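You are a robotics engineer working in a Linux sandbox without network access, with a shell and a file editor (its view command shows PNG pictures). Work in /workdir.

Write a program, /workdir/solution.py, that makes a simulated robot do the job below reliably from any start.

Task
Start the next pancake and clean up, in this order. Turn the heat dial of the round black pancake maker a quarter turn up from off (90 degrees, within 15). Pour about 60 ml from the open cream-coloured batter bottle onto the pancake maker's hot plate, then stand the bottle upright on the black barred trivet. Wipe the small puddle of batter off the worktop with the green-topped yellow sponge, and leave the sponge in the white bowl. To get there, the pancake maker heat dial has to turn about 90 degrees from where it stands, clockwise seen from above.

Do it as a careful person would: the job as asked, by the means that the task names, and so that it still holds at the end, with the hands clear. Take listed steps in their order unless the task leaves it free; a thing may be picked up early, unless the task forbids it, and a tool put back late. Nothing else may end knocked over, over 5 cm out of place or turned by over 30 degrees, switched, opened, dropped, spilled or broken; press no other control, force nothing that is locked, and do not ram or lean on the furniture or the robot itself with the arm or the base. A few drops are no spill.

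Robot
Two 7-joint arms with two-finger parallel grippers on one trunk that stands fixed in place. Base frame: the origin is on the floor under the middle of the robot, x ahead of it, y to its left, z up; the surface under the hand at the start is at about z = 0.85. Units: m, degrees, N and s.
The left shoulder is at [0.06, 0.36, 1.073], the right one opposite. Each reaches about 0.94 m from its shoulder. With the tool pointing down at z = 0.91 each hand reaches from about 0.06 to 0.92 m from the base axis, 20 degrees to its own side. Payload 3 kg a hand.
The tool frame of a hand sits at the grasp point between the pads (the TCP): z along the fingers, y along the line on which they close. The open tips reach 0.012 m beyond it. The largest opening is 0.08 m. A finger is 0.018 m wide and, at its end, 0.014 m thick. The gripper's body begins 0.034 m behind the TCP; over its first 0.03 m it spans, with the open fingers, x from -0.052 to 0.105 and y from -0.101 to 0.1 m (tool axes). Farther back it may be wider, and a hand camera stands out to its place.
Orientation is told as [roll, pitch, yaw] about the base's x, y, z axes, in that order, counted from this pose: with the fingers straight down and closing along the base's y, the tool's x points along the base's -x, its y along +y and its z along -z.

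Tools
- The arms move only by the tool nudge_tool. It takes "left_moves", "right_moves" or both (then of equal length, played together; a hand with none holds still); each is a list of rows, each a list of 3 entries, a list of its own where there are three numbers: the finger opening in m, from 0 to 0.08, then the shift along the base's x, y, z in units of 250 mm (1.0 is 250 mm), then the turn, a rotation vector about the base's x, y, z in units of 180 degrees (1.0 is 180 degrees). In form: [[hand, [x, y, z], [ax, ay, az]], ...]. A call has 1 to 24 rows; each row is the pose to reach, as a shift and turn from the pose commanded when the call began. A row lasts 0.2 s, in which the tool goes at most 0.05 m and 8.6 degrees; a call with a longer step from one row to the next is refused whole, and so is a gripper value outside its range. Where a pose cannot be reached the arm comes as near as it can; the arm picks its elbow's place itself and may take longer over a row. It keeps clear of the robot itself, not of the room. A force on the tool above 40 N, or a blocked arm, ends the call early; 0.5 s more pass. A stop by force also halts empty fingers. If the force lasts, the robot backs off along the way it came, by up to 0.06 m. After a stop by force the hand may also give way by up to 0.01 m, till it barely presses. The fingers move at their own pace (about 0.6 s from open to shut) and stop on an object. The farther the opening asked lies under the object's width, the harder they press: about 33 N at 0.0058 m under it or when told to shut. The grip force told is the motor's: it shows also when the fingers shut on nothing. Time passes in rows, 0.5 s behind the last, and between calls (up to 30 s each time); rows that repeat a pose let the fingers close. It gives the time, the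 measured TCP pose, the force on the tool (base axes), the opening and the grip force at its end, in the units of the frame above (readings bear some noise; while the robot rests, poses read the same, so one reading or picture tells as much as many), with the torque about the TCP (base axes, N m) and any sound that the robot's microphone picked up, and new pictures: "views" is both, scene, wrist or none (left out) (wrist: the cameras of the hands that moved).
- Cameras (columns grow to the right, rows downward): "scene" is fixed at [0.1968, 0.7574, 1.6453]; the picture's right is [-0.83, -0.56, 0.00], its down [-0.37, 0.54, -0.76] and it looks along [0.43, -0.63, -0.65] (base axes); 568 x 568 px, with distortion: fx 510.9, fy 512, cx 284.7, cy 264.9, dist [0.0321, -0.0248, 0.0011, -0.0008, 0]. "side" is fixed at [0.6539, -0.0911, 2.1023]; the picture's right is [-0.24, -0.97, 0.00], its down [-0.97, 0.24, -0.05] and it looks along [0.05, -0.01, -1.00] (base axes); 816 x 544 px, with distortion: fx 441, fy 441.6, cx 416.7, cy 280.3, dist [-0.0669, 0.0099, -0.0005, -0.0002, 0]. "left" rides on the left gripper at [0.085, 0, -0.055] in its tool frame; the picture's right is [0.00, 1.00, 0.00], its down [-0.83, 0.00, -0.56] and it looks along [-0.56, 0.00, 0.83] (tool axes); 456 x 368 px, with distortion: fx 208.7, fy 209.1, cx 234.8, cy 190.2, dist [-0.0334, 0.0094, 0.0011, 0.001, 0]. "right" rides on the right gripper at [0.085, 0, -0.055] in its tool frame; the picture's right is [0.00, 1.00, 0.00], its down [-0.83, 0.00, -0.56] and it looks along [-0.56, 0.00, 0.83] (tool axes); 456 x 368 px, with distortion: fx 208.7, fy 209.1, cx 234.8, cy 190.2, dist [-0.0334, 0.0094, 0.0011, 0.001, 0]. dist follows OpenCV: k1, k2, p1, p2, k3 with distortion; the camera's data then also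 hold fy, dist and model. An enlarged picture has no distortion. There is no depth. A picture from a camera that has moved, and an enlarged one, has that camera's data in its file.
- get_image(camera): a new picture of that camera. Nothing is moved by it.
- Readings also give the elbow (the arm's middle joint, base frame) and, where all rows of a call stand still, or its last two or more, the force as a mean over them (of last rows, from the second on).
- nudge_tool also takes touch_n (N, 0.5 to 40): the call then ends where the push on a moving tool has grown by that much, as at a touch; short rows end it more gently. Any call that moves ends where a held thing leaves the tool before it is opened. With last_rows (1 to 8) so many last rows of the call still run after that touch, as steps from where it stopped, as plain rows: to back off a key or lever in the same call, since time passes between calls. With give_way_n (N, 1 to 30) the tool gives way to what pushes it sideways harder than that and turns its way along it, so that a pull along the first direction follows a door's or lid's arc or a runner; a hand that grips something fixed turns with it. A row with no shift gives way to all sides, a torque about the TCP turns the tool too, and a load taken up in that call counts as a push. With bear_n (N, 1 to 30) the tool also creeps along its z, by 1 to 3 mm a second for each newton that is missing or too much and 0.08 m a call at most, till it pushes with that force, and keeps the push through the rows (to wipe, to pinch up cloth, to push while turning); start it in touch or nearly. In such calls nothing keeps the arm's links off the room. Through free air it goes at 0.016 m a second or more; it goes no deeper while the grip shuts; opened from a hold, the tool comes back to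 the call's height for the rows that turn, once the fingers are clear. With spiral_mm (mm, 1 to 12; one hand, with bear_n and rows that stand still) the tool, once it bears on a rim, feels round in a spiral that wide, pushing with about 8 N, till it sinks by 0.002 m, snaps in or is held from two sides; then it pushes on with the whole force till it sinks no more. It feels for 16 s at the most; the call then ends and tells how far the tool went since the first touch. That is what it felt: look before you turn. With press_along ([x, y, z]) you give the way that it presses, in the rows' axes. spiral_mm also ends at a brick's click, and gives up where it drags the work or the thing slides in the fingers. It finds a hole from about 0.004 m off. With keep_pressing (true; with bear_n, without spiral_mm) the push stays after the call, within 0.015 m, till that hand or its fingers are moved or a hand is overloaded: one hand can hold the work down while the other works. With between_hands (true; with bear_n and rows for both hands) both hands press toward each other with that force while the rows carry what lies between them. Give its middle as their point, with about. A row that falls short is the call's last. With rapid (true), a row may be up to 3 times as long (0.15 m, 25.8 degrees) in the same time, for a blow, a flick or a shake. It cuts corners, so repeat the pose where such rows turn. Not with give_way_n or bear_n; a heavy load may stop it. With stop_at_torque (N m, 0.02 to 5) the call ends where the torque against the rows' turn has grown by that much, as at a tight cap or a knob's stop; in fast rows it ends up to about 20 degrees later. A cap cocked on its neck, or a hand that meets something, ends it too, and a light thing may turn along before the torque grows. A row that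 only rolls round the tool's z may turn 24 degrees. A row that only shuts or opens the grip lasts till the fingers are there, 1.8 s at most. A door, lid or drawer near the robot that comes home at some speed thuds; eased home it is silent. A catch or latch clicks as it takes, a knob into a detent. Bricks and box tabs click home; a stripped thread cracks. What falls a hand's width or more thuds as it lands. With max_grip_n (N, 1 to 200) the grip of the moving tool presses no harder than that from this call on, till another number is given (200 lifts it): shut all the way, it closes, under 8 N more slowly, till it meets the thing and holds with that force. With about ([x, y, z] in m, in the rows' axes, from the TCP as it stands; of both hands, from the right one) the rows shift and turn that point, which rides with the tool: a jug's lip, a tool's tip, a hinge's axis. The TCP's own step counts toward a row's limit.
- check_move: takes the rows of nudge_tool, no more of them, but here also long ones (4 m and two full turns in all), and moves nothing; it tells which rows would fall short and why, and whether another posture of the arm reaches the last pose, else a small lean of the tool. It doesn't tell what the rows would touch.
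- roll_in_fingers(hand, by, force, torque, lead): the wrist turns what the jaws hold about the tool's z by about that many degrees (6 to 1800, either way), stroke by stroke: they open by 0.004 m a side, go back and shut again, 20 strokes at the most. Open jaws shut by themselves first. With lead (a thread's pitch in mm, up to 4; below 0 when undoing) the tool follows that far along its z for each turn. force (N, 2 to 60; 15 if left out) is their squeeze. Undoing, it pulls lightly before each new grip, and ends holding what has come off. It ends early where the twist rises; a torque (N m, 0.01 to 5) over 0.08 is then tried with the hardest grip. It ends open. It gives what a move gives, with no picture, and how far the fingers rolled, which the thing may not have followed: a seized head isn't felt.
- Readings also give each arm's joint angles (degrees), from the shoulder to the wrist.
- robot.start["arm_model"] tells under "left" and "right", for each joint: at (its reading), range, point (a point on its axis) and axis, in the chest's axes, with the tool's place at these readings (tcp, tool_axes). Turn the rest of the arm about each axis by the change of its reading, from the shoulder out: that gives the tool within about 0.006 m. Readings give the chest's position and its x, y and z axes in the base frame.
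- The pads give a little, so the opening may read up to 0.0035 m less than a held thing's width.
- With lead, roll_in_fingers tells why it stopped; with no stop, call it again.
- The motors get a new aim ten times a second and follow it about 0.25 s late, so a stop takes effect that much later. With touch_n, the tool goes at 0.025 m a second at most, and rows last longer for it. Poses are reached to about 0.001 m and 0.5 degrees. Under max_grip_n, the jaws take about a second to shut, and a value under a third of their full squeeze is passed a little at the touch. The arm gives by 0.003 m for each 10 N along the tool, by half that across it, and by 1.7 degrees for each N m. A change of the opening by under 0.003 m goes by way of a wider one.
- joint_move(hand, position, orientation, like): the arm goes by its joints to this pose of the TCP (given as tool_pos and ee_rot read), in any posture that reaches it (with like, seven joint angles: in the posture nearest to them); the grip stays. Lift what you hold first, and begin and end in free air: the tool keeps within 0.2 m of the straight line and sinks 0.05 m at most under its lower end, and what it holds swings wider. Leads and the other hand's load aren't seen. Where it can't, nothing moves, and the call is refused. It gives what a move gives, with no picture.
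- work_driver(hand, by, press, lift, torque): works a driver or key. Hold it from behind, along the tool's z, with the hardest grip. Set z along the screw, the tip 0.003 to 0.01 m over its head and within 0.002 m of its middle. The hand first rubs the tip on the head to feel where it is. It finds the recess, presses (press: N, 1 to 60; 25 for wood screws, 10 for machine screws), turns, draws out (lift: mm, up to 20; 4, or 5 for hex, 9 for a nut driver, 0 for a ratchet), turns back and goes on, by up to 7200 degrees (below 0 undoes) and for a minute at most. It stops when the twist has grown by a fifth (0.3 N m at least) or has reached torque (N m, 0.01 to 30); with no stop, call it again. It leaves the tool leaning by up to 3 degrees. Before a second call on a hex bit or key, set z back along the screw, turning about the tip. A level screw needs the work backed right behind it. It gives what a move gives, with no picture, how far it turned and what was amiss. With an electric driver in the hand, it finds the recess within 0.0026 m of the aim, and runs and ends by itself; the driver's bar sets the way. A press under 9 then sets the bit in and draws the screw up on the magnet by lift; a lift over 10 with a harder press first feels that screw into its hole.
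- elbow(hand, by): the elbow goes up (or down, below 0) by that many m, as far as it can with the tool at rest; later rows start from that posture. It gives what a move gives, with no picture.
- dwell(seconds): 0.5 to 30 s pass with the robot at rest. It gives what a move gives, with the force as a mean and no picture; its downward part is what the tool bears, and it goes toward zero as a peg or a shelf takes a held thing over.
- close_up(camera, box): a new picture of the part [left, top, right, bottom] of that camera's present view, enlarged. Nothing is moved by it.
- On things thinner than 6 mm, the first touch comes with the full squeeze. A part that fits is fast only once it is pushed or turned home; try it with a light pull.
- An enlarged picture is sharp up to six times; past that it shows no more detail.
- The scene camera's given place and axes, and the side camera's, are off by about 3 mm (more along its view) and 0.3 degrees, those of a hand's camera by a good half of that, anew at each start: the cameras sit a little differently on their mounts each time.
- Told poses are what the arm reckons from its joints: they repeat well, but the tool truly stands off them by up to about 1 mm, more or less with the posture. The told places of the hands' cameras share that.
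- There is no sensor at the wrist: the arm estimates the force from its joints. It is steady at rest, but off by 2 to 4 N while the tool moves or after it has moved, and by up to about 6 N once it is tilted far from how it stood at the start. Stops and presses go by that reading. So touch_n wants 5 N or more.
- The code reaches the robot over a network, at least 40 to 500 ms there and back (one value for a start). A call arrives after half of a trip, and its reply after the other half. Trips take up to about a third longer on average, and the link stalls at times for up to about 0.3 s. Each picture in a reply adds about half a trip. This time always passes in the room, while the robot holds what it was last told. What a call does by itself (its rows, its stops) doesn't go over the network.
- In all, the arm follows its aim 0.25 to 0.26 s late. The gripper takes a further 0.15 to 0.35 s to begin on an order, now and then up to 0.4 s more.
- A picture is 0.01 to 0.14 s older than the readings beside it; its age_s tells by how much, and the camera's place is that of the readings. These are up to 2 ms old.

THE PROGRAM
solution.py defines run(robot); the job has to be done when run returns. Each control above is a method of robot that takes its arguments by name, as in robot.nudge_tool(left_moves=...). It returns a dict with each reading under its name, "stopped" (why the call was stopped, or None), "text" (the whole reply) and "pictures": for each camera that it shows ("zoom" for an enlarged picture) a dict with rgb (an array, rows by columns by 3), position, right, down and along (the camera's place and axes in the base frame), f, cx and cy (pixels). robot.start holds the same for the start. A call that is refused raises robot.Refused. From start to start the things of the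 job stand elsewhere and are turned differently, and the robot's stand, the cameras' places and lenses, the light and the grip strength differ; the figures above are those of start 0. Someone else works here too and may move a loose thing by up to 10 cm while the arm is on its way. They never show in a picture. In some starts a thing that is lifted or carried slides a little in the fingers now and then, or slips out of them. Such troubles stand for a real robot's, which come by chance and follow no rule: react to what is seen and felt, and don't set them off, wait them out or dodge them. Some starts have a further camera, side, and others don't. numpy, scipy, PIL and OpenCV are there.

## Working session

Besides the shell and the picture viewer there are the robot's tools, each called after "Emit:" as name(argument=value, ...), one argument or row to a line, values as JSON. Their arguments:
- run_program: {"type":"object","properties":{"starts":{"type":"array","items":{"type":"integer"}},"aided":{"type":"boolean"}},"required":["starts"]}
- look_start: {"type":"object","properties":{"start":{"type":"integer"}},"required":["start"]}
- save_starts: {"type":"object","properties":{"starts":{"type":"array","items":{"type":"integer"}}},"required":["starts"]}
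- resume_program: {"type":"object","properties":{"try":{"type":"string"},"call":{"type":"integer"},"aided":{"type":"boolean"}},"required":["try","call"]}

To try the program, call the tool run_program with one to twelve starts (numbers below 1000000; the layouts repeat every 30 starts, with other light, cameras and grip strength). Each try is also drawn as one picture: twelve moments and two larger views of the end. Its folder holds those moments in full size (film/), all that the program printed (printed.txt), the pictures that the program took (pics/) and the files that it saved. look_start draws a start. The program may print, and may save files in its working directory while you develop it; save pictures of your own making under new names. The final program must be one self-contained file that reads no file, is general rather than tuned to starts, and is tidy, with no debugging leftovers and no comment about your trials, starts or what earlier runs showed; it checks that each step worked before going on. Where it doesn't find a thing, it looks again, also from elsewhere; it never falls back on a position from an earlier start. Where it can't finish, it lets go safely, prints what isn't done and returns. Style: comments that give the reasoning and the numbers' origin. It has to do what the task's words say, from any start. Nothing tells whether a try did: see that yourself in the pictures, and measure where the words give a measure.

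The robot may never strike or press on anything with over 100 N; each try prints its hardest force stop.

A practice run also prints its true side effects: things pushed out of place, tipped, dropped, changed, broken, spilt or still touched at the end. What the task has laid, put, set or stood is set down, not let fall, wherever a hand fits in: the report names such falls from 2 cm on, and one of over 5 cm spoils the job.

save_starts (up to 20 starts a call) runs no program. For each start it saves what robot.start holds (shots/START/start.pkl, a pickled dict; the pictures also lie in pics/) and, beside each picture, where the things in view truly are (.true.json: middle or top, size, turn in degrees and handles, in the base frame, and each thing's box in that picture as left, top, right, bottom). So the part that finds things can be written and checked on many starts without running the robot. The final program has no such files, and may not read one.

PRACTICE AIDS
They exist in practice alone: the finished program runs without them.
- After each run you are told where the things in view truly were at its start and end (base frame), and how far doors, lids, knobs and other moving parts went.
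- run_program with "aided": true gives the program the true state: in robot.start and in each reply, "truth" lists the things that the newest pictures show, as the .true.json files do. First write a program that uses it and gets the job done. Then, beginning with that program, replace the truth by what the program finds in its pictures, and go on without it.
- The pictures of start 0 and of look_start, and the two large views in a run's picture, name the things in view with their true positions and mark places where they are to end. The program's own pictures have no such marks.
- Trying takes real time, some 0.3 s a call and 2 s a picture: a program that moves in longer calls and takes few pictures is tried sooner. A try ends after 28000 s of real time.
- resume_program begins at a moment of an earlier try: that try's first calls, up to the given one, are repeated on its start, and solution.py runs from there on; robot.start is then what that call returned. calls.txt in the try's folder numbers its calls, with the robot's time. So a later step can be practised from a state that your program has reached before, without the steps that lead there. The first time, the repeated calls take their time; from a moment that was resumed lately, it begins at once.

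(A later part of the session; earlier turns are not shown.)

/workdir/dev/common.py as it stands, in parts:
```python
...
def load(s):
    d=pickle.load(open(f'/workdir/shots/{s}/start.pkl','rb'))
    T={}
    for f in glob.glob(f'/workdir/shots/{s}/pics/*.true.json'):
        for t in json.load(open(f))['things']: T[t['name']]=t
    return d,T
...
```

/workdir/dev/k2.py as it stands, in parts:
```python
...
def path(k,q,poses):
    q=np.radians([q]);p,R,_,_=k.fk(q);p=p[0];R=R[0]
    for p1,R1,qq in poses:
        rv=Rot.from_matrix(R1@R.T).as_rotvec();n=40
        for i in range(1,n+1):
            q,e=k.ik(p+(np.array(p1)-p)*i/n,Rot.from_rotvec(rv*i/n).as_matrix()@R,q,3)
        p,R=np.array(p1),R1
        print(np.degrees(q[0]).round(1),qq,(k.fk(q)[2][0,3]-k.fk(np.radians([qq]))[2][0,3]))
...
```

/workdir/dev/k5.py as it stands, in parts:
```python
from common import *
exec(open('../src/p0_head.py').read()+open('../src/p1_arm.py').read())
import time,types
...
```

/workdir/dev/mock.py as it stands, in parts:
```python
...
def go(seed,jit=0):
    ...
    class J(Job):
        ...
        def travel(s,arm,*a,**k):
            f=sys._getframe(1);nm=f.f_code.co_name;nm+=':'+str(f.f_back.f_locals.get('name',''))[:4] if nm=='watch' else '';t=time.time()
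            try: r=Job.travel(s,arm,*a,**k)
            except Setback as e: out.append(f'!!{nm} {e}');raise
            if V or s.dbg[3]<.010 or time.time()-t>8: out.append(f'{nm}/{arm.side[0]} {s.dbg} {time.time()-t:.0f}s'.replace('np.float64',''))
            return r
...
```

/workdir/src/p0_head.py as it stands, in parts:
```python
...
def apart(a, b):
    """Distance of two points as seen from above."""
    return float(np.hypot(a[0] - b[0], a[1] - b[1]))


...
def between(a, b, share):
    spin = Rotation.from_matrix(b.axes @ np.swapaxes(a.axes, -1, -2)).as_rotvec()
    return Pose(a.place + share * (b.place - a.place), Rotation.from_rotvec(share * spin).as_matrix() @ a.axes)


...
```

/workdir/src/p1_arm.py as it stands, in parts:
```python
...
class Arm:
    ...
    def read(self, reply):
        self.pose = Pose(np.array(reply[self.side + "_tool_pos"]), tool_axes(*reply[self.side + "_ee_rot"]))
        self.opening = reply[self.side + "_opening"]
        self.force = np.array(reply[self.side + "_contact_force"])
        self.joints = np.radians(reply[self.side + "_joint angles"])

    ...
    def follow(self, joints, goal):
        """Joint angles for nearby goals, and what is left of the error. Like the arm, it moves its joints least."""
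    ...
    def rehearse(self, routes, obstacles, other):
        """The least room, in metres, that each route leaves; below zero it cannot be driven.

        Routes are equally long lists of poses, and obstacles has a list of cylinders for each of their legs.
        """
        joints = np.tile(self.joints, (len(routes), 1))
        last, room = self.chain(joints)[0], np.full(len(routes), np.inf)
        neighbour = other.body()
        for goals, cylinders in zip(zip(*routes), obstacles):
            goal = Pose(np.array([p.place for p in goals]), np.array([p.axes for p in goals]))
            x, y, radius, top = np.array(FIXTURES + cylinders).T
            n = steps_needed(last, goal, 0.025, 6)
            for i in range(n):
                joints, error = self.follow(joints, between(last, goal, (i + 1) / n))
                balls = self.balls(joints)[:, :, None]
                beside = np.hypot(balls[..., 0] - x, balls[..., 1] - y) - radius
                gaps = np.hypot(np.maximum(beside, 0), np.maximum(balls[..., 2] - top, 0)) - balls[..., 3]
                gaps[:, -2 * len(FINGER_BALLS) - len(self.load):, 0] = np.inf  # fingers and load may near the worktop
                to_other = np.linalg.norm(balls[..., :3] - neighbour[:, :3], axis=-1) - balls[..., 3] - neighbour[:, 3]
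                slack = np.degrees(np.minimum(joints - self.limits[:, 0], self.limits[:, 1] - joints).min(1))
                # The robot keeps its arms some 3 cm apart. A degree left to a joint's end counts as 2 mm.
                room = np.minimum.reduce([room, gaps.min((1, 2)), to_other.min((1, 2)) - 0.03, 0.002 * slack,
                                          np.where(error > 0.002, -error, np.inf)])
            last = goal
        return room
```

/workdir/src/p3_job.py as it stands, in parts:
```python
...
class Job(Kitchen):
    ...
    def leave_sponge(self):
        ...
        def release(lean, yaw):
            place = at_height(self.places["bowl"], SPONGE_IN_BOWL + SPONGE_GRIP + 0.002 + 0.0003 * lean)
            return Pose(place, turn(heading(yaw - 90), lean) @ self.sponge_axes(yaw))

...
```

```bash
cd /workdir && python3 - <<'EOF'
s=open('src/p1_arm.py').read()
s=s.replace('''                joints, error = self.follow(joints, between(last, goal, (i + 1) / n))
''','''                before = joints
                joints, error = self.follow(joints, between(last, goal, (i + 1) / n))
''')
s=s.replace('''                # The robot keeps its arms some 3 cm apart. A degree left to a joint's end counts as 2 mm.
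                room = np.minimum.reduce([room, gaps.min((1, 2)), to_other.min((1, 2)) - 0.03, 0.002 * slack,
                                          np.where(error > 0.002, -error, np.inf)])''','''                whirl = np.degrees(np.abs(joints - before).max(1))
                # The robot keeps its arms some 3 cm apart. A degree left to a joint's end counts as 2 mm, and so
                # does one left to 24 degrees in a step, where the arm is so near a singular posture that it whirls.
                room = np.minimum.reduce([room, gaps.min((1, 2)), to_other.min((1, 2)) - 0.03, 0.002 * slack,
                                          0.002 * (24 - whirl), np.where(error > 0.002, -error, np.inf)])''')
open('src/p1_arm.py','w').write(s)
s=open('src/p3_job.py').read()
s=s.replace('0.002 + 0.0003 * lean','0.002 + 0.0005 * lean')
open('src/p3_job.py','w').write(s)
EOF
sed -i 's/s.dbg\[3\]<.010/s.dbg[3]<.009/' dev/mock.py; OMP_NUM_THREADS=1 OPENBLAS_NUM_THREADS=1 timeout 570 python3 dev/mock.py "range(30)" 0 0 2>&1 | tail -32
```

```text
0 sim 16s cpu 2s !!read the left arm has no clear way | FAIL turn_dial the left arm has no clear way
1 sim 123s cpu 5s !!take_sponge the right arm did not get through: out of reach | FAIL wipe the right arm did not get through: out of reach
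2 sim 177s cpu 7s 
3 sim 124s cpu 10s !!take_sponge the right arm did not get through: out of reach | FAIL wipe the right arm did not get through: out of reach
4 sim 92s cpu 6s !!park the left arm has no clear way | FAIL stand_bottle the left arm has no clear way
5 sim 95s cpu 6s !!park the left arm has no clear way | FAIL stand_bottle the left arm has no clear way
6 sim 181s cpu 10s 
7 sim 93s cpu 5s !!park the left arm has no clear way | FAIL stand_bottle the left arm has no clear way
8 sim 176s cpu 11s stroke_over/r (None, 0, 6, (0.007), 1, 12) 3s
9 sim 92s cpu 4s !!park the left arm has no clear way | FAIL stand_bottle the left arm has no clear way
10 sim 174s cpu 6s 
11 sim 176s cpu 12s leave_sponge/r (None, 0, 22, (0.003), 8, 35) 5s
12 sim 95s cpu 5s read/l (110, 1.2, 0, (0.004), 1, 1) 1s | turn_dial/l (None, 0, 0, (0.002), 1, 1) 1s | !!park the left arm has no clear way | FAIL stand_bottle the left arm has no clear way
13 sim 18s cpu 1s !!read the left arm did not get through: out of reach | FAIL turn_dial the left arm did not get through: out of reach
14 sim 93s cpu 4s !!park the left arm has no clear way | FAIL stand_bottle the left arm has no clear way
15 sim 193s cpu 8s 
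16 sim 175s cpu 6s 
17 sim 16s cpu 2s !!read the left arm has no clear way | FAIL turn_dial the left arm has no clear way
18 sim 180s cpu 9s 
19 sim 91s cpu 3s !!park the left arm has no clear way | FAIL stand_bottle the left arm has no clear way
20 sim 185s cpu 7s 
21 sim 16s cpu 2s !!read the left arm has no clear way | FAIL turn_dial the left arm has no clear way
22 sim 16s cpu 2s !!read the left arm has no clear way | FAIL turn_dial the left arm has no clear way
23 sim 179s cpu 10s !!watch:spon the right arm did not get through: out of reach
24 sim 90s cpu 4s !!park the left arm has no clear way | FAIL stand_bottle the left arm has no clear way
25 sim 178s cpu 6s 
26 sim 178s cpu 7s 
27 sim 91s cpu 4s !!park the left arm has no clear way | FAIL stand_bottle the left arm has no clear way
28 sim 190s cpu 7s 
29 sim 18s cpu 1s !!read the left arm did not get through: out of reach | FAIL turn_dial the left arm did not get through: out of reach
```

```bash
cd /workdir && python3 - <<'EOF'
s=open('dev/mock.py').read()
s=s.replace("{time.time()-t:.0f}s'.replace('np.float64',''))","{time.time()-t:.0f}s'.replace('np.float64','')+(f' q{np.degrees(arm.joints).round()} {arm.aim.place.round(2)}\\n' if V else ''))")
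open('dev/mock.py','w').write(s)
EOF
OMP_NUM_THREADS=1 OPENBLAS_NUM_THREADS=1 timeout 570 python3 dev/mock.py "[0,4,1]" 1 0 2>&1 | tail -42; python3 -c "
import sys;sys.path.insert(0,'dev')
from common import *
print(load(0)[0]['arm_model']['left'])"
```

```text
0 sim 16s cpu 2s park/l (None, 0, 0, (0.043), 1, 1) 0s q[ -8. -19. -19. 111.  -6.  87. -26.] [0.45 0.6  1.25]
 | watch:/r (None, 0, 5, (0.04), 27, 40) 0s q[ 18.  24.  15.  55.   5. 118.  35.] [ 0.56 -0.05  1.27]
 | watch:/r (None, 0, 3, (0.044), 27, 40) 0s q[ -6.  22.  -2.  58.  17. 111.  57.] [ 0.67 -0.38  1.27]
 | park/r (None, 0, 0, (0.038), 1, 1) 0s q[-4. -3.  2. 96.  0. 87. -2.] [ 0.6  -0.38  1.25]
 | watch:panc/l (None, 0, 3, (0.013), 29, 40) 0s q[ 14.  41.  -2.  27. -15. 124. -55.] [0.69 0.27 1.27]
 | !!read the left arm has no clear way | FAIL turn_dial the left arm has no clear way
4 sim 92s cpu 5s park/l (None, 0, 0, (0.043), 1, 1) 0s q[ -3. -20. -23. 111.  -8.  87. -25.] [0.45 0.6  1.25]
 | watch:/r (None, 0, 4, (0.043), 27, 40) 0s q[ 13.  14.  15.  71.  13. 105.  60.] [ 0.56 -0.06  1.27]
 | watch:/r (None, 0, 3, (0.044), 27, 40) 0s q[ -8.  22.   0.  58.  16. 111.  57.] [ 0.67 -0.38  1.27]
 | park/r (None, 0, 0, (0.038), 1, 1) 0s q[-6. -3.  4. 96.  0. 87. -2.] [ 0.6  -0.38  1.25]
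 | watch:panc/l (None, 0, 2, (0.02), 24, 40) 0s q[ 16.  42.  -6.  28. -16. 114. -84.] [0.73 0.27 1.27]
 | read/l (40, 1.06, 0, (0.033), 1, 1) 1s q[ 19.   5. -16. 126.  -1.  60. -13.] [0.56 0.34 0.97]
 | read/l (None, 0, 0, (0.041), 1, 1) 0s q[  9.   2. -23. 138.  52.  56.  15.] [0.54 0.39 0.96]
 | turn_dial/l (None, 0, 0, (0.023), 1, 1) 0s q[  7. -11.  -5. 156.  22.  13.  55.] [0.52 0.35 0.97]
 | read/l (None, 0, 0, (0.029), 1, 1) 0s q[ -5.   5.   8. 126.  -4.  60. -12.] [0.56 0.34 0.97]
 | park/l (None, 0, 0, (0.042), 1, 1) 0s q[-20. -18. -10. 111.  -3.  86. -29.] [0.45 0.6  1.25]
 | watch:bott/r (None, 0, 5, (0.043), 27, 40) 0s q[ 16.  18.  24.  65.   5. 113.  42.] [ 0.5  -0.    1.27]
 | take_bottle/r (None, 0, 10, (0.024), 6, 22) 0s q[ 42.   8.  36. 121. -83. 107. -51.] [0.38 0.06 1.16]
 | watch:panc/l (None, 0, 2, (0.019), 21, 40) 0s q[ 11.  42.   9.  27. -27. 115. -82.] [0.73 0.27 1.27]
 | pour/r (None, 0, 0, (0.01), 5, 5) 0s q[  30.   43.   21.   85. -129.   62.  -51.] [0.71 0.15 1.05]
 | !!park the left arm has no clear way | FAIL stand_bottle the left arm has no clear way
1 sim 123s cpu 5s park/l (None, 0, 0, (0.043), 1, 1) 0s q[ -4. -20. -23. 111.  -8.  87. -25.] [0.45 0.6  1.25]
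 | watch:/r (None, 0, 5, (0.04), 27, 40) 0s q[ 18.  24.  16.  55.   4. 118.  35.] [ 0.56 -0.05  1.27]
 | watch:/r (None, 0, 3, (0.044), 27, 40) 0s q[ -7.  22.  -1.  58.  17. 111.  57.] [ 0.67 -0.38  1.27]
 | park/r (None, 0, 0, (0.038), 1, 1) 0s q[-5. -3.  2. 96.  0. 87. -2.] [ 0.6  -0.38  1.25]
 | watch:panc/l (None, 0, 3, (0.031), 29, 40) 0s q[ 13.  32.  -7.  43. -13. 116. -58.] [0.69 0.32 1.27]
 | read/l (None, 0, 0, (0.016), 1, 1) 0s q[ 10.  -3. -12. 136.  -5.  57. -16.] [0.51 0.39 0.97]
 | read/l (None, 0, 0, (0.041), 1, 1) 0s q[ -0.  -3. -23. 143.  47.  59.  11.] [0.49 0.44 0.96]
 | turn_dial/l (None, 0, 0, (0.021), 1, 1) 0s q[ -3. -20.  -2. 163.  29.  16.  42.] [0.47 0.4  0.97]
 | read/l (None, 0, 0, (0.02), 1, 1) 0s q[-11.  -3.   9. 136.  -4.  57. -17.] [0.51 0.39 0.97]
 | park/l (None, 0, 0, (0.042), 1, 1) 0s q[-23. -18.  -7. 112.  -2.  86. -30.] [0.45 0.6  1.25]
 | watch:bott/r (None, 0, 5, (0.044), 25, 40) 0s q[ 14.  -0.  24.  88.  12. 107.  40.] [ 0.42 -0.02  1.27]
 | take_bottle/r (None, 0, 10, (0.024), 12, 22) 1s q[ 35.   3.  52. 126. -74. 113. -48.] [0.3  0.04 1.16]
 | watch:panc/l (None, 0, 3, (0.031), 29, 40) 0s q[  3.  32.  13.  42. -23. 118. -54.] [0.69 0.32 1.27]
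 | pour/r (None, 0, 0, (0.01), 5, 5) 0s q[  28.   46.   32.   84. -130.   71.  -55.] [0.66 0.2  1.05]
 | park/l (None, 0, 0, (0.023), 1, 1) 0s q[-27. -18.  -4. 112.  -1.  86. -31.] [0.45 0.6  1.25]
 | stand_bottle/r (None, 1.06, 5, (0.017), 8, 13) 0s q[  9.   0.  30. 152. -73.  99. -26.] [ 0.43 -0.33  1.01]
 | watch:bott/r (None, 0, 5, (0.043), 32, 40) 0s q[-12. -16.  11. 104.   3. 111.  -1.] [ 0.45 -0.35  1.27]
 | watch:/r (None, 0, 5, (0.042), 27, 40) 0s q[  7.  22.  29.  68.   1. 108.  35.] [ 0.56 -0.05  1.22]
 | watch:spon/r (None, 0, 2, (0.033), 19, 40) 0s q[ -2.  48.  13.  27.  10. 104.  99.] [ 0.78 -0.26  1.22]
 | !!take_sponge the right arm did not get through: out of reach | FAIL wipe the right arm did not get through: out of reach
{'at': [7.37, -0.88, 4.85, 97.55, 0.09, 83.3, 12.24], 'range': [[-164.0, 164.0], [-99.0, 99.0], [-164.0, 164.0], [6.0, 174.0], [-164.0, 164.0], [-33.0, 179.0], [-209.0, 119.0]], 'point': [[0.06, 0.36, 0.0], [0.06, 0.36, 0.0], [0.0552, 0.3606, 0.316], [0.1358, 0.3432, 0.3172], [0.5179, 0.2603, 0.3545], [0.5179, 0.2603, 0.3545], [0.604, 0.2417, 0.2476]], 'axis': [[0.0, 0.0, -1.0], [0.1283, 0.9917, 0.0], [0.0152, -0.002, -0.9999], [0.2117, 0.9773, 0.0013], [-0.9707, 0.2101, 0.1162], [0.2116, 0.9774, -0.0002], [-0.0004, 0.0003, 1.0]], 'slides': [False, False, False, False, False, False, False], 'tcp': [0.604, 0.2416, 0.1476], 'tool_axes': [[-1.0, -0.0004, -0.0004], [-0.0004, 1.0, -0.0003], [0.0004, -0.0003, -1.0]]}
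```

```bash
cd /workdir && ls src dev && wc -l src/*.py && cat src/p0_head.py src/p1_arm.py
```

```text
dev:
a1.py
a2.py
a3.py
a4.py
a5.py
a6.py
a7.py
common.py
e1.py
e10.py
e11.py
e2.py
e3.py
e4.py
e5.py
e6.py
e7.py
e8.py
e9.py
g1.py
h.py
k1.py
k2.py
k3.py
k4.py
k5.py
k6.py
kin.py
lev.py
lib0.py
list.py
m1.py
mock.py

src:
p0_head.py
p1_arm.py
p2_see.py
p3_job.py
  117 src/p0_head.py
  144 src/p1_arm.py
  215 src/p2_see.py
  553 src/p3_job.py
 1029 total
"""Start the next pancake and clean up.

The left hand turns the heat dial and serves as a movable eye. The right hand
pours, stands the bottle on the trivet, wipes the puddle up and leaves the
sponge in the bowl. Things are found by their known shape and colour, looked
for again just before they are touched, and every step is checked by sight or
by feel. Units are metres, degrees, newtons and millilitres, in the base frame.
"""
from collections import namedtuple
from itertools import product

import cv2
import numpy as np
from scipy import ndimage
from scipy.spatial.transform import Rotation

# Sizes of the things themselves; tops are heights above the floor.
WORKTOP, HOT_PLATE_TOP, TRIVET_TOP, BOWL_TOP = 0.85, 0.916, 0.868, 0.918
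DIAL_FROM_MIDDLE, DIAL_HEIGHT, DIAL_LEAN, KNOB_HEIGHT = 0.181, 0.888, 23.4, 0.014
SPONGE_LENGTH, SPONGE_WIDTH, SPONGE_THICKNESS = 0.09, 0.06, 0.032
BOTTLE_RADIUS, BOTTLE_HEIGHT, LABEL_TOP = 0.042, 0.212, 0.143
# Points on the bottle's body, shoulder and neck: radius, height over the foot, change of radius with height.
BOTTLE_PROFILE = np.array([(BOTTLE_RADIUS, h, 0) for h in np.linspace(0.02, 0.148, 9)]
                          + [(0.0413, 0.157, -0.11), (0.039, 0.168, -0.37), (0.0365, 0.175, -0.37),
                             (0.033, 0.1812, -0.89), (0.029, 0.1857, -0.89)]
                          + [(0.02, h, 0) for h in (0.197, 0.203, 0.209)])

OPEN, SHUT = 0.08, 0.0
UP = np.array([0.0, 0.0, 1.0])
# The hand camera's place in the tool frame, and the angle of its view to the fingers.
CAMERA_PLACE, CAMERA_SLANT = np.array([0.085, 0.0, -0.055]), 34.0


class Setback(Exception):
    """A step did not go as it should; the message says what was seen or felt."""


# ---------------------------------------------------------------- geometry

Pose = namedtuple("Pose", "place axes")  # the columns of axes are the tool's x, y and z


def unit(v):
    return v / np.linalg.norm(v, axis=-1, keepdims=True)


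def heading(degrees):
    """Level unit vector(s) at that angle from the base's x."""
    a = np.radians(degrees)
    return np.stack([np.cos(a), np.sin(a), np.zeros_like(a)], axis=-1)


def bearing(v):
    return np.degrees(np.arctan2(v[1], v[0]))


def turn(axis, degrees):
    return Rotation.from_rotvec(np.radians(degrees) * np.asarray(axis, float)).as_matrix()


def at_height(point, z):
    return np.array([point[0], point[1], z])


def apart(a, b):
    """Distance of two points as seen from above."""
    return float(np.hypot(a[0] - b[0], a[1] - b[1]))


def tool_axes(roll, pitch, yaw):
    """Tool axes for an orientation as the robot tells it."""
    return Rotation.from_euler("xyz", [roll, pitch, yaw], degrees=True).as_matrix() @ np.diag([-1.0, 1.0, -1.0])


def pointing(fingers, camera_side):
    """Tool axes from two unit vectors at right angles: along the fingers and toward the camera."""
    return np.column_stack([camera_side, np.cross(fingers, camera_side), fingers])


def shifted(pose, by):
    return Pose(pose.place + by, pose.axes)


def backed(pose, distance):
    return shifted(pose, -distance * pose.axes[:, 2])


def between(a, b, share):
    spin = Rotation.from_matrix(b.axes @ np.swapaxes(a.axes, -1, -2)).as_rotvec()
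    return Pose(a.place + share * (b.place - a.place), Rotation.from_rotvec(share * spin).as_matrix() @ a.axes)


def steps_needed(a, b, metres, degrees):
    angle = np.degrees(Rotation.from_matrix(b.axes @ np.swapaxes(a.axes, -1, -2)).magnitude())
    length = np.linalg.norm(b.place - a.place, axis=-1)
    return max(1, int(np.ceil(max(np.max(length) / metres, np.max(angle) / degrees))))


def raised(pose, z):
    return Pose(at_height(pose.place, max(z, pose.place[2])), pose.axes)


def turned(pose, point, axis, degrees):
    spin = turn(axis, degrees)
    return Pose(point + spin @ (pose.place - point), spin @ pose.axes)


def viewpoint(target, distance, slant, yaw, high=0.0):
    """Pose from which the hand camera sees the target so many degrees high in its picture.

    The line of sight slants from straight down toward yaw.
    """
    axes = tool_axes(0, CAMERA_SLANT - slant - high, yaw)
    sight = np.sin(np.radians(slant)) * heading(yaw) - np.cos(np.radians(slant)) * UP
    return Pose(target - distance * sight - axes @ CAMERA_PLACE, axes)


# ---------------------------------------------------------------- the arms

# Balls that cover the right arm, fitted to its outline in the fixed cameras; the left is its mirror image.
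# Upper arm: share of the way from shoulder to joint 3, radius. Elbow: offset along its axis, radius.
UPPER_ARM_BALLS = np.array([(0.0, 0.075), (0.35, 0.065), (0.7, 0.06)])
ELBOW_BALLS = np.array([(-0.06, 0.055), (0.0, 0.06), (0.06, 0.055)])
# Forearm: offsets from the wrist along the axes of joints 5 and 6, radius.
FOREARM_BALLS = np.array([(-0.29, 0, 0.058), (-0.22, 0, 0.055), (-0.18, 0.05, 0.045), (-0.12, 0.08, 0.035),
                          (-0.06, 0.09, 0.04), (0, 0.08, 0.052), (0, 0.025, 0.053), (0, -0.03, 0.052)])
# Hand: place in the tool frame, radius.
HAND_BALLS = np.array([(0, 0, -0.25, 0.047), (0, 0, -0.195, 0.047), (0, 0, -0.14, 0.046), (0, -0.068, -0.125, 0.027),
                       (0.085, 0, -0.06, 0.026), (0.05, 0, -0.085, 0.018), (-0.037, 0, -0.06, 0.022)]
                      + [(0, y, z, 0.027) for y in np.linspace(-0.078, 0.078, 5) for z in (-0.058, -0.085)])
# Finger: place in the tool frame with y counted from the pad's face, radius.
FINGER_BALLS = np.array([(x, y, z, r) for x in (-0.004, 0.004) for y, z, r in
                         [(0.007, 0.005, 0.008), (0.009, -0.006, 0.009), (0.013, -0.017, 0.01), (0.014, -0.03, 0.014)]])
# Obstacles are upright cylinders (x, y, radius, top). These two are always there: worktop and mast.
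FIXTURES = [(0.0, 0.0, 9.0, WORKTOP), (-0.15, 0.0, 0.04, 3.0)]
NOTHING = np.zeros((0, 4))


class Arm:
    """One arm: moves it, and rehearses routes on its joint model."""

    def __init__(self, robot, side):
        self.robot, self.side = robot, side
        self.mirror = 1 if side == "right" else -1
        model = robot.start["arm_model"][side]
        chest, origin = np.array(robot.start["chest axes"]), np.array(robot.start["chest position"])
        self.rest, self.limits = np.radians(model["at"]), np.radians(model["range"])
        self.pivots, self.spindles = np.array(model["point"]) @ chest + origin, unit(np.array(model["axis"]) @ chest)
        self.rest_pose = Pose(np.array(model["tcp"]) @ chest + origin, (np.array(model["tool_axes"]) @ chest).T)
        self.read(robot.start)
        self.aim = self.pose  # rows count from the commanded pose, not from the measured one
        self.grip = min(self.opening, OPEN)
        self.hindrance = None
        self.load = NOTHING  # balls in the tool frame that cover what the hand holds

    def read(self, reply):
        self.pose = Pose(np.array(reply[self.side + "_tool_pos"]), tool_axes(*reply[self.side + "_ee_rot"]))
        self.opening = reply[self.side + "_opening"]
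        self.force = np.array(reply[self.side + "_contact_force"])
        self.joints = np.radians(reply[self.side + "_joint angles"])

    def play(self, poses, grip=None, **options):
        """Run one row for each pose. False if the arm was stopped or fell short."""
        self.grip = self.grip if grip is None else grip
        for first in range(0, len(poses), 24):
            batch = poses[first:first + 24]
            rows = [[float(self.grip), ((p.place - self.aim.place) / 0.25).tolist(),
                     (Rotation.from_matrix(p.axes @ self.aim.axes.T).as_rotvec() / np.pi).tolist()] for p in batch]
            reply = self.robot.nudge_tool(**{self.side + "_moves": rows}, **options)
            self.read(reply)
            if reply["stopped"] or "out of reach" in reply["text"]:
                self.aim, self.hindrance = self.pose, reply["stopped"] or "out of reach"
                return False
            self.aim = batch[-1]
        return True

    def go(self, *route, grip=None, pace=0.04, swing=7.0, **options):
        """Go straight from pose to pose, at most pace metres and swing degrees a row."""
        poses, last = [], self.aim
        for pose in route:
            n = steps_needed(last, pose, pace, swing)
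            poses += [between(last, pose, (i + 1) / n) for i in range(n)]
            last = pose
        return self.play(poses, grip, **options)

    def move(self, *route, **options):
        """Like go, for a route on which nothing should be in the way."""
        if not self.go(*route, **options):
            raise Setback(f"the {self.side} arm did not get through: {self.hindrance}")

    def set_grip(self, opening, **options):
        self.play([self.aim] * 2, opening, **options)

    def chain(self, joints):
        """Tool pose, joint places and joint axes for each row of joint angles."""
        spin, shift = np.tile(np.eye(3), (len(joints), 1, 1)), np.zeros((len(joints), 3))
        pivots, spindles = [], []
        for pivot, spindle, angle in zip(self.pivots, self.spindles, (joints - self.rest).T):
            pivots.append(spin @ pivot + shift)
            spindles.append(spin @ spindle)
            spin = spin @ Rotation.from_rotvec(np.outer(angle, spindle)).as_matrix()
            shift = pivots[-1] - spin @ pivot
        tool = Pose(spin @ self.rest_pose.place + shift, spin @ self.rest_pose.axes)
        return tool, np.stack(pivots, 1), np.stack(spindles, 1)

    def balls(self, joints):
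        """For each row of joint angles, the balls (x, y, z, radius) that cover arm, hand, fingers and load."""
        tool, at, axis = self.chain(joints)
        finger = FINGER_BALLS + [0, self.opening / 2, 0, 0]
        hand = np.vstack([HAND_BALLS * [1, self.mirror, 1, 1], finger, finger * [1, -1, 1, 1], self.load])
        centres = np.hstack([at[:, [1]] + UPPER_ARM_BALLS[:, :1] * (at[:, [2]] - at[:, [1]]),
                             at[:, [3]] + ELBOW_BALLS[:, :1] * axis[:, [3]],
                             at[:, [5]] + self.mirror * FOREARM_BALLS[:, :2] @ axis[:, 4:6],
                             tool.place[:, None] + hand[:, :3] @ np.swapaxes(tool.axes, 1, 2)])
        radii = np.hstack([group[:, -1] for group in (UPPER_ARM_BALLS, ELBOW_BALLS, FOREARM_BALLS, hand)])
        return np.dstack([centres, np.tile(radii, (len(joints), 1))])

    def body(self):
        return self.balls(self.joints[None])[0]

    def follow(self, joints, goal):
        """Joint angles for nearby goals, and what is left of the error. Like the arm, it moves its joints least."""
        for _ in range(3):
            tool, at, axis = self.chain(joints)
            twist = Rotation.from_matrix(goal.axes @ np.swapaxes(tool.axes, 1, 2)).as_rotvec()
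            error = np.hstack([goal.place - tool.place, 0.3 * twist])
            rates = np.concatenate([np.cross(axis, tool.place[:, None] - at), 0.3 * axis], 2)
            change = rates @ np.linalg.solve(np.swapaxes(rates, 1, 2) @ rates + 1e-4 * np.eye(6), error[..., None])
            joints = np.clip(joints + np.clip(change[..., 0], -0.4, 0.4), *self.limits.T)
        return joints, np.linalg.norm(error, axis=1)

    def rehearse(self, routes, obstacles, other):
        """The least room, in metres, that each route leaves; below zero it cannot be driven.

        Routes are equally long lists of poses, and obstacles has a list of cylinders for each of their legs.
        """
        joints = np.tile(self.joints, (len(routes), 1))
        last, room = self.chain(joints)[0], np.full(len(routes), np.inf)
        neighbour = other.body()
        for goals, cylinders in zip(zip(*routes), obstacles):
            goal = Pose(np.array([p.place for p in goals]), np.array([p.axes for p in goals]))
            x, y, radius, top = np.array(FIXTURES + cylinders).T
            n = steps_needed(last, goal, 0.025, 6)
            for i in range(n):
                before = joints
                joints, error = self.follow(joints, between(last, goal, (i + 1) / n))
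                balls = self.balls(joints)[:, :, None]
                beside = np.hypot(balls[..., 0] - x, balls[..., 1] - y) - radius
                gaps = np.hypot(np.maximum(beside, 0), np.maximum(balls[..., 2] - top, 0)) - balls[..., 3]
                gaps[:, -2 * len(FINGER_BALLS) - len(self.load):, 0] = np.inf  # fingers and load may near the worktop
                to_other = np.linalg.norm(balls[..., :3] - neighbour[:, :3], axis=-1) - balls[..., 3] - neighbour[:, 3]
                slack = np.degrees(np.minimum(joints - self.limits[:, 0], self.limits[:, 1] - joints).min(1))
                whirl = np.degrees(np.abs(joints - before).max(1))
                # The robot keeps its arms some 3 cm apart. A degree left to a joint's end counts as 2 mm, and so
                # does one left to 24 degrees in a step, where the arm is so near a singular posture that it whirls.
                room = np.minimum.reduce([room, gaps.min((1, 2)), to_other.min((1, 2)) - 0.03, 0.002 * slack,
                                          0.002 * (24 - whirl), np.where(error > 0.002, -error, np.inf)])
            last = goal
        return room
```

```bash
cd /workdir && cat src/p2_see.py
```

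```text
# ---------------------------------------------------------------- seeing

# A tone is the logarithm of red, green and blue over the worktop's, which cancels exposure and colour cast.
# These weights turn a tone into how much lighter, yellower or greener than the worktop it is.
LIGHT, YELLOW, GREEN = np.array([1, 1, 1]) / 3, np.array([0.5, 0.5, -1]), np.array([-1, 1, 0])
# Middle and half sides of the part of the worktop that the arms can reach.
WORK_AREA = (np.array([0.67, -0.03]), np.array([0.42, 0.7]))
NEARBY = 0.02  # two sightings of a thing that has not been moved agree within this


class View:
    """A picture, less what the given balls hide, that tells the tone at points of the room."""

    def __init__(self, picture, balls, cast=None):
        self.eye = np.array(picture["position"])
        self.axes = np.array([picture["right"], picture["down"], picture["along"]])
        self.focal = np.array([picture["f"], picture.get("fy", picture["f"])])
        self.middle, self.lens = np.array([picture["cx"], picture["cy"]]), np.array(picture.get("dist", np.zeros(5)))
        colours = np.log(cv2.GaussianBlur(picture["rgb"].astype(np.float32), (0, 0), 0.7) + 5)

        flat = (np.dstack(np.indices(colours.shape[:2])[::-1]) - self.middle) / self.focal
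        flat = cv2.undistortPoints(flat.reshape(-1, 1, 2), np.eye(3), self.lens).reshape(flat.shape)
        self.field = np.max(np.sum(flat ** 2, -1))
        rays = unit(flat @ self.axes[:2] + self.axes[2])
        for offset, radius in zip(balls[:, :3] - self.eye, balls[:, 3] + 0.004):  # 4 mm for the camera's error
            if offset @ offset > max(radius, 0.05) ** 2:  # nearer balls are the camera's own housing
                colours[rays @ offset > np.sqrt(offset @ offset - radius ** 2)] = np.nan

        # The worktop is the commonest bright colour. A close view may show little of it, so its cast can be given.
        self.tones = colours
        seen = self.tone(grid(WORK_AREA, 0.01, WORKTOP))
        seen = seen[np.isfinite(seen[..., 0])]
        worktop = np.median(seen[seen[:, 1] > np.percentile(seen[:, 1], 90) - 0.3], 0) if len(seen) else np.zeros(3)
        self.cast = worktop - worktop.mean() if cast is None else cast
        self.tones -= worktop.mean() + self.cast

    def pixels(self, points):
        local = (points - self.eye) @ self.axes.T
        x, y = np.moveaxis(local[..., :2] / np.maximum(local[..., 2:], 1e-3), -1, 0)
        k1, k2, p1, p2, k3 = self.lens
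        r2 = x * x + y * y
        radial = 1 + r2 * (k1 + r2 * (k2 + r2 * k3)) + 2 * (p1 * y + p2 * x)
        pixels = np.stack([x * radial + p2 * r2, y * radial + p1 * r2], -1) * self.focal + self.middle
        return np.where((r2 <= self.field)[..., None], pixels, -9).astype(np.float32)

    def tone(self, points):
        """Tones for a table of points; not a number where a point is hidden or outside the picture."""
        return cv2.remap(self.tones, self.pixels(points), None, cv2.INTER_LINEAR, borderValue=[np.nan] * 3)


def grid(area, step, z):
    """A level table of points over an area, which is given by its middle and half sides."""
    middle, half = area[0], np.round(np.broadcast_to(area[1], 2) / step)
    x, y = np.mgrid[-half[0]:half[0] + 1, -half[1]:half[1] + 1] * step
    return np.dstack([x + middle[0], y + middle[1], np.full_like(x, z)])


def peak(points, scores):
    """The middle of the best-scoring patch, and its score."""
    patches, _ = ndimage.label(scores >= scores.max() - 0.02)
    return points[patches == patches.flat[scores.argmax()]].mean(0), scores.max()


def largest_patch(mask):
    patches, count = ndimage.label(mask)
    return patches == 1 + np.argmax(np.bincount(patches.ravel())[1:]) if count else mask


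def ramp(value, none, full):
    return np.clip((value - none) / (full - none), 0, 1)


# Each colour's limits lie between the thing's own tone and that of the worktop, shaded or not.
def black(tone):
    return ramp(tone @ LIGHT, -0.35, -0.65) * ramp(tone @ GREEN, 0.2, 0.1)


def white(tone):
    shade = np.maximum(-tone @ LIGHT, 0)  # shade yellows both china and worktop
    return ramp(tone @ YELLOW - 0.08 * shade, -0.018, -0.045) * ramp(shade, 0.9, 0.7)


def cream(tone):
    return ramp(tone @ (YELLOW - GREEN), 0.02, 0.05) * ramp(tone @ LIGHT, -0.9, -0.7)


def dim_cream(tone):
    return ramp(tone @ LIGHT, -0.35, -0.55) * ramp(tone @ YELLOW, 0.03, 0.07) * ramp(tone @ GREEN, 0.05, 0.0)


def batter(tone):
    return ramp(tone @ (YELLOW - GREEN), 0.05, 0.11) * ramp(tone @ YELLOW, 0.45, 0.35) * ramp(tone @ LIGHT, -0.9, -0.7)


# Round things are known by their colour in a band within the rim, and by its lack in a band without.
Disc = namedtuple("Disc", "radius height band colour")
DISCS = {"pancake maker": Disc(0.158, 0.912, 0.03, black), "trivet": Disc(0.09, TRIVET_TOP, 0.01, black),
         "bowl": Disc(0.075, BOWL_TOP, 0.012, white), "dinner plate": Disc(0.128, 0.872, 0.02, white)}


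def find_disc(view, area, disc):
    """The middle of a round thing within the area, or None."""
    step = 0.002
    n = int((disc.radius + disc.band) / step)
    points = grid((area[0], area[1] + n * step), step, disc.height)
    colour = disc.colour(view.tone(points))
    from_rim = step * np.hypot(*np.mgrid[-n:n + 1, -n:n + 1]) - disc.radius
    needed = 0.35 if np.max(area[1]) <= NEARBY else 0.6  # less of the rim confirms a place than finds it
    score, trust = 0, 1
    for side in (-1, 1):
        band = np.abs(side * from_rim - disc.band / 2) < disc.band / 2
        total, seen = (cv2.filter2D(a, -1, band / band.sum()) for a in (np.nan_to_num(colour), 1.0 * (colour >= 0)))
        score = score - side * total / np.maximum(seen, 0.01)
        trust = np.minimum(trust, ramp(seen, needed / 3, needed))
    middle, score = peak(points[n:-n, n:-n], (score * trust)[n:-n, n:-n])
    LOG.append(score)
    return middle if score > 0.6 else None


def outline_clarity(view, feet, width):
    """How clear an edge runs along both sides of an upright bottle, for each place of its foot."""
    radius, height, slope = np.tile(BOTTLE_PROFILE, (2, 1)).T
    to_eye = view.eye - feet.reshape(-1, 1, 3)
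    # The outline is where the line of sight grazes the wall.
    cosine = (radius + slope * (to_eye[..., 2] - height)) / np.hypot(to_eye[..., 0], to_eye[..., 1] + 1e-9)
    aside = np.arccos(np.clip(cosine, -1, 1)) * np.repeat([1, -1], len(BOTTLE_PROFILE))
    outward = heading(np.degrees(np.arctan2(to_eye[..., 1], to_eye[..., 0]) + aside))
    wall = view.eye - to_eye + radius[:, None] * outward + height[:, None] * UP
    across = unit(outward - slope[:, None] * UP) * width
    deep, inner, outer = (view.tone(wall + k * across) for k in (-2, -1, 1))
    # An edge stands out from the shading within, and above its label the bottle is cream.
    edge = np.linalg.norm(outer - inner, axis=-1) - np.linalg.norm(inner - deep, axis=-1)
    clarity = np.tanh(np.maximum(edge, 0) / 0.15) * np.where(height > LABEL_TOP, cream(deep), 1)
    clarity = np.where(np.abs(cosine) < 1, clarity, np.nan).reshape(*feet.shape[:-1], 2, -1)
    sides = np.nansum(clarity, -1) / np.maximum(np.isfinite(clarity).sum(-1), 0.6 * len(BOTTLE_PROFILE))
    return np.sqrt(sides.prod(-1))


def fit_bottle(view, foot, reach, clarity):
    """The foot of the upright bottle if it is within reach of the given place and shows that clearly; else None."""
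    pixel = np.linalg.norm(view.eye - foot - BOTTLE_HEIGHT / 2 * UP) / view.focal[0]
    feet = grid((foot, reach), 0.001, foot[2])
    foot, score = peak(feet, outline_clarity(view, feet, max(0.0015, 2 * pixel)))
    LOG.append(score)
    return foot if score > clarity else None


def find_bottle(view, area, floor):
    """The foot of the upright bottle, found by the dim inside of its mouth and proved by its outline."""
    mouth = find_disc(view, area, Disc(0.018, floor + BOTTLE_HEIGHT, 0.016, dim_cream))
    if mouth is None or fit_bottle(view, at_height(mouth, floor), 0.006, 0.45) is None:
        return None
    return at_height(mouth, floor)


def find_sponge(view, area, floor):
    """The sponge as (x, y, bearing of its length), or None. It may lie on any of its long faces."""
    points = grid((area[0], area[1] + SPONGE_LENGTH), 0.0015, floor + SPONGE_THICKNESS)
    tone = view.tone(points)
    green, yellow = (tone @ GREEN > 0.2) & (tone @ YELLOW > -0.15), (tone @ YELLOW > 0.4) & (tone @ GREEN > -0.25)
    for mask in (green, ndimage.binary_closing(green | yellow, iterations=3)):
        face = points[largest_patch(mask)][:, :2]
        if len(face) > 500:
            # The sides of a rectangle are the square root of 12 times its points' spread.
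            spread, directions = np.linalg.eigh(np.cov(face.T))
            width, length = np.sqrt(12 * spread)
            LOG.append((width, length))
            if abs(length - SPONGE_LENGTH) < 0.013 and SPONGE_THICKNESS - 0.005 < width < SPONGE_WIDTH + 0.013:
                return np.array([*face.mean(0), bearing(directions[:, 1])])
    return None


def find_batter(view, area, z, besides=()):
    """Points 2 mm apart that cover the largest patch of batter on a level surface, outside the given circles."""
    points = grid(area, 0.002, z)
    mask = batter(view.tone(points)) > 0.5
    for middle, radius in besides:
        mask &= np.linalg.norm(points[..., :2] - middle[:2], axis=-1) > radius
    return points[ndimage.binary_fill_holes(largest_patch(ndimage.binary_opening(mask, iterations=2)))]


def find_panel(view, maker):
    """Bearing of the control panel, which stands out of the pancake maker's round outline, or None."""
    bearings = np.arange(360.0)
    ring = at_height(maker, DIAL_HEIGHT) + np.linspace(0.188, 0.198, 5)[:, None, None] * heading(bearings)
    dark = black(view.tone(ring)).mean(0)
    inside, around = (ndimage.uniform_filter1d(np.nan_to_num(dark, nan=0.5), width, mode="wrap") for width in (27, 55))
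    score = 2 * (inside - around)
    LOG.append(score.max())
    return bearing(heading(bearings[score > score.max() - 0.05]).sum(0)) if score.max() > 0.4 else None


def panel_axes(facing):
    """Toward the dial's off mark, up the panel and into it, for a panel that faces that way."""
    into = -np.sin(np.radians(DIAL_LEAN)) * heading(facing) - np.cos(np.radians(DIAL_LEAN)) * UP
    return pointing(into, heading(facing - 90)).T


def read_dial(view, pivot, facing):
    """The dial's middle, found by the four white figures round it, and its turn from off; or None."""
    axes = panel_axes(facing)
    points = pivot + grid(((0, 0), 0.04), 0.0005, 0) @ axes
    light = np.nan_to_num(view.tone(points) @ LIGHT)
    paint = ndimage.gaussian_filter(ramp(ndimage.white_tophat(light, 7), 0.2, 0.6), 4)
    figures = np.round(0.021 * heading(np.arange(0.0, 181.0, 60.0))[:, :2] / 0.0005)
    marks = np.prod([ndimage.shift(paint, -offset, order=0) for offset in figures], 0) ** 0.25
    pivot, score = peak(points, marks)
    # The pointer is a white line on the outer part of the knob's bar.
    turns = np.arange(-90.0, 270.0)
    pointer = pivot + (np.linspace(0.007, 0.014, 8)[:, None, None] * heading(turns) - [0, 0, KNOB_HEIGHT]) @ axes
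    shine = np.nan_to_num(view.tone(pointer) @ LIGHT).mean(0)
    shine -= np.median(shine)
    LOG.append((score, shine.max()))
    return (pivot, turns[shine > 0.7 * shine.max()].mean()) if score > 0.08 and shine.max() > 0.3 else None
LOG=[]
```

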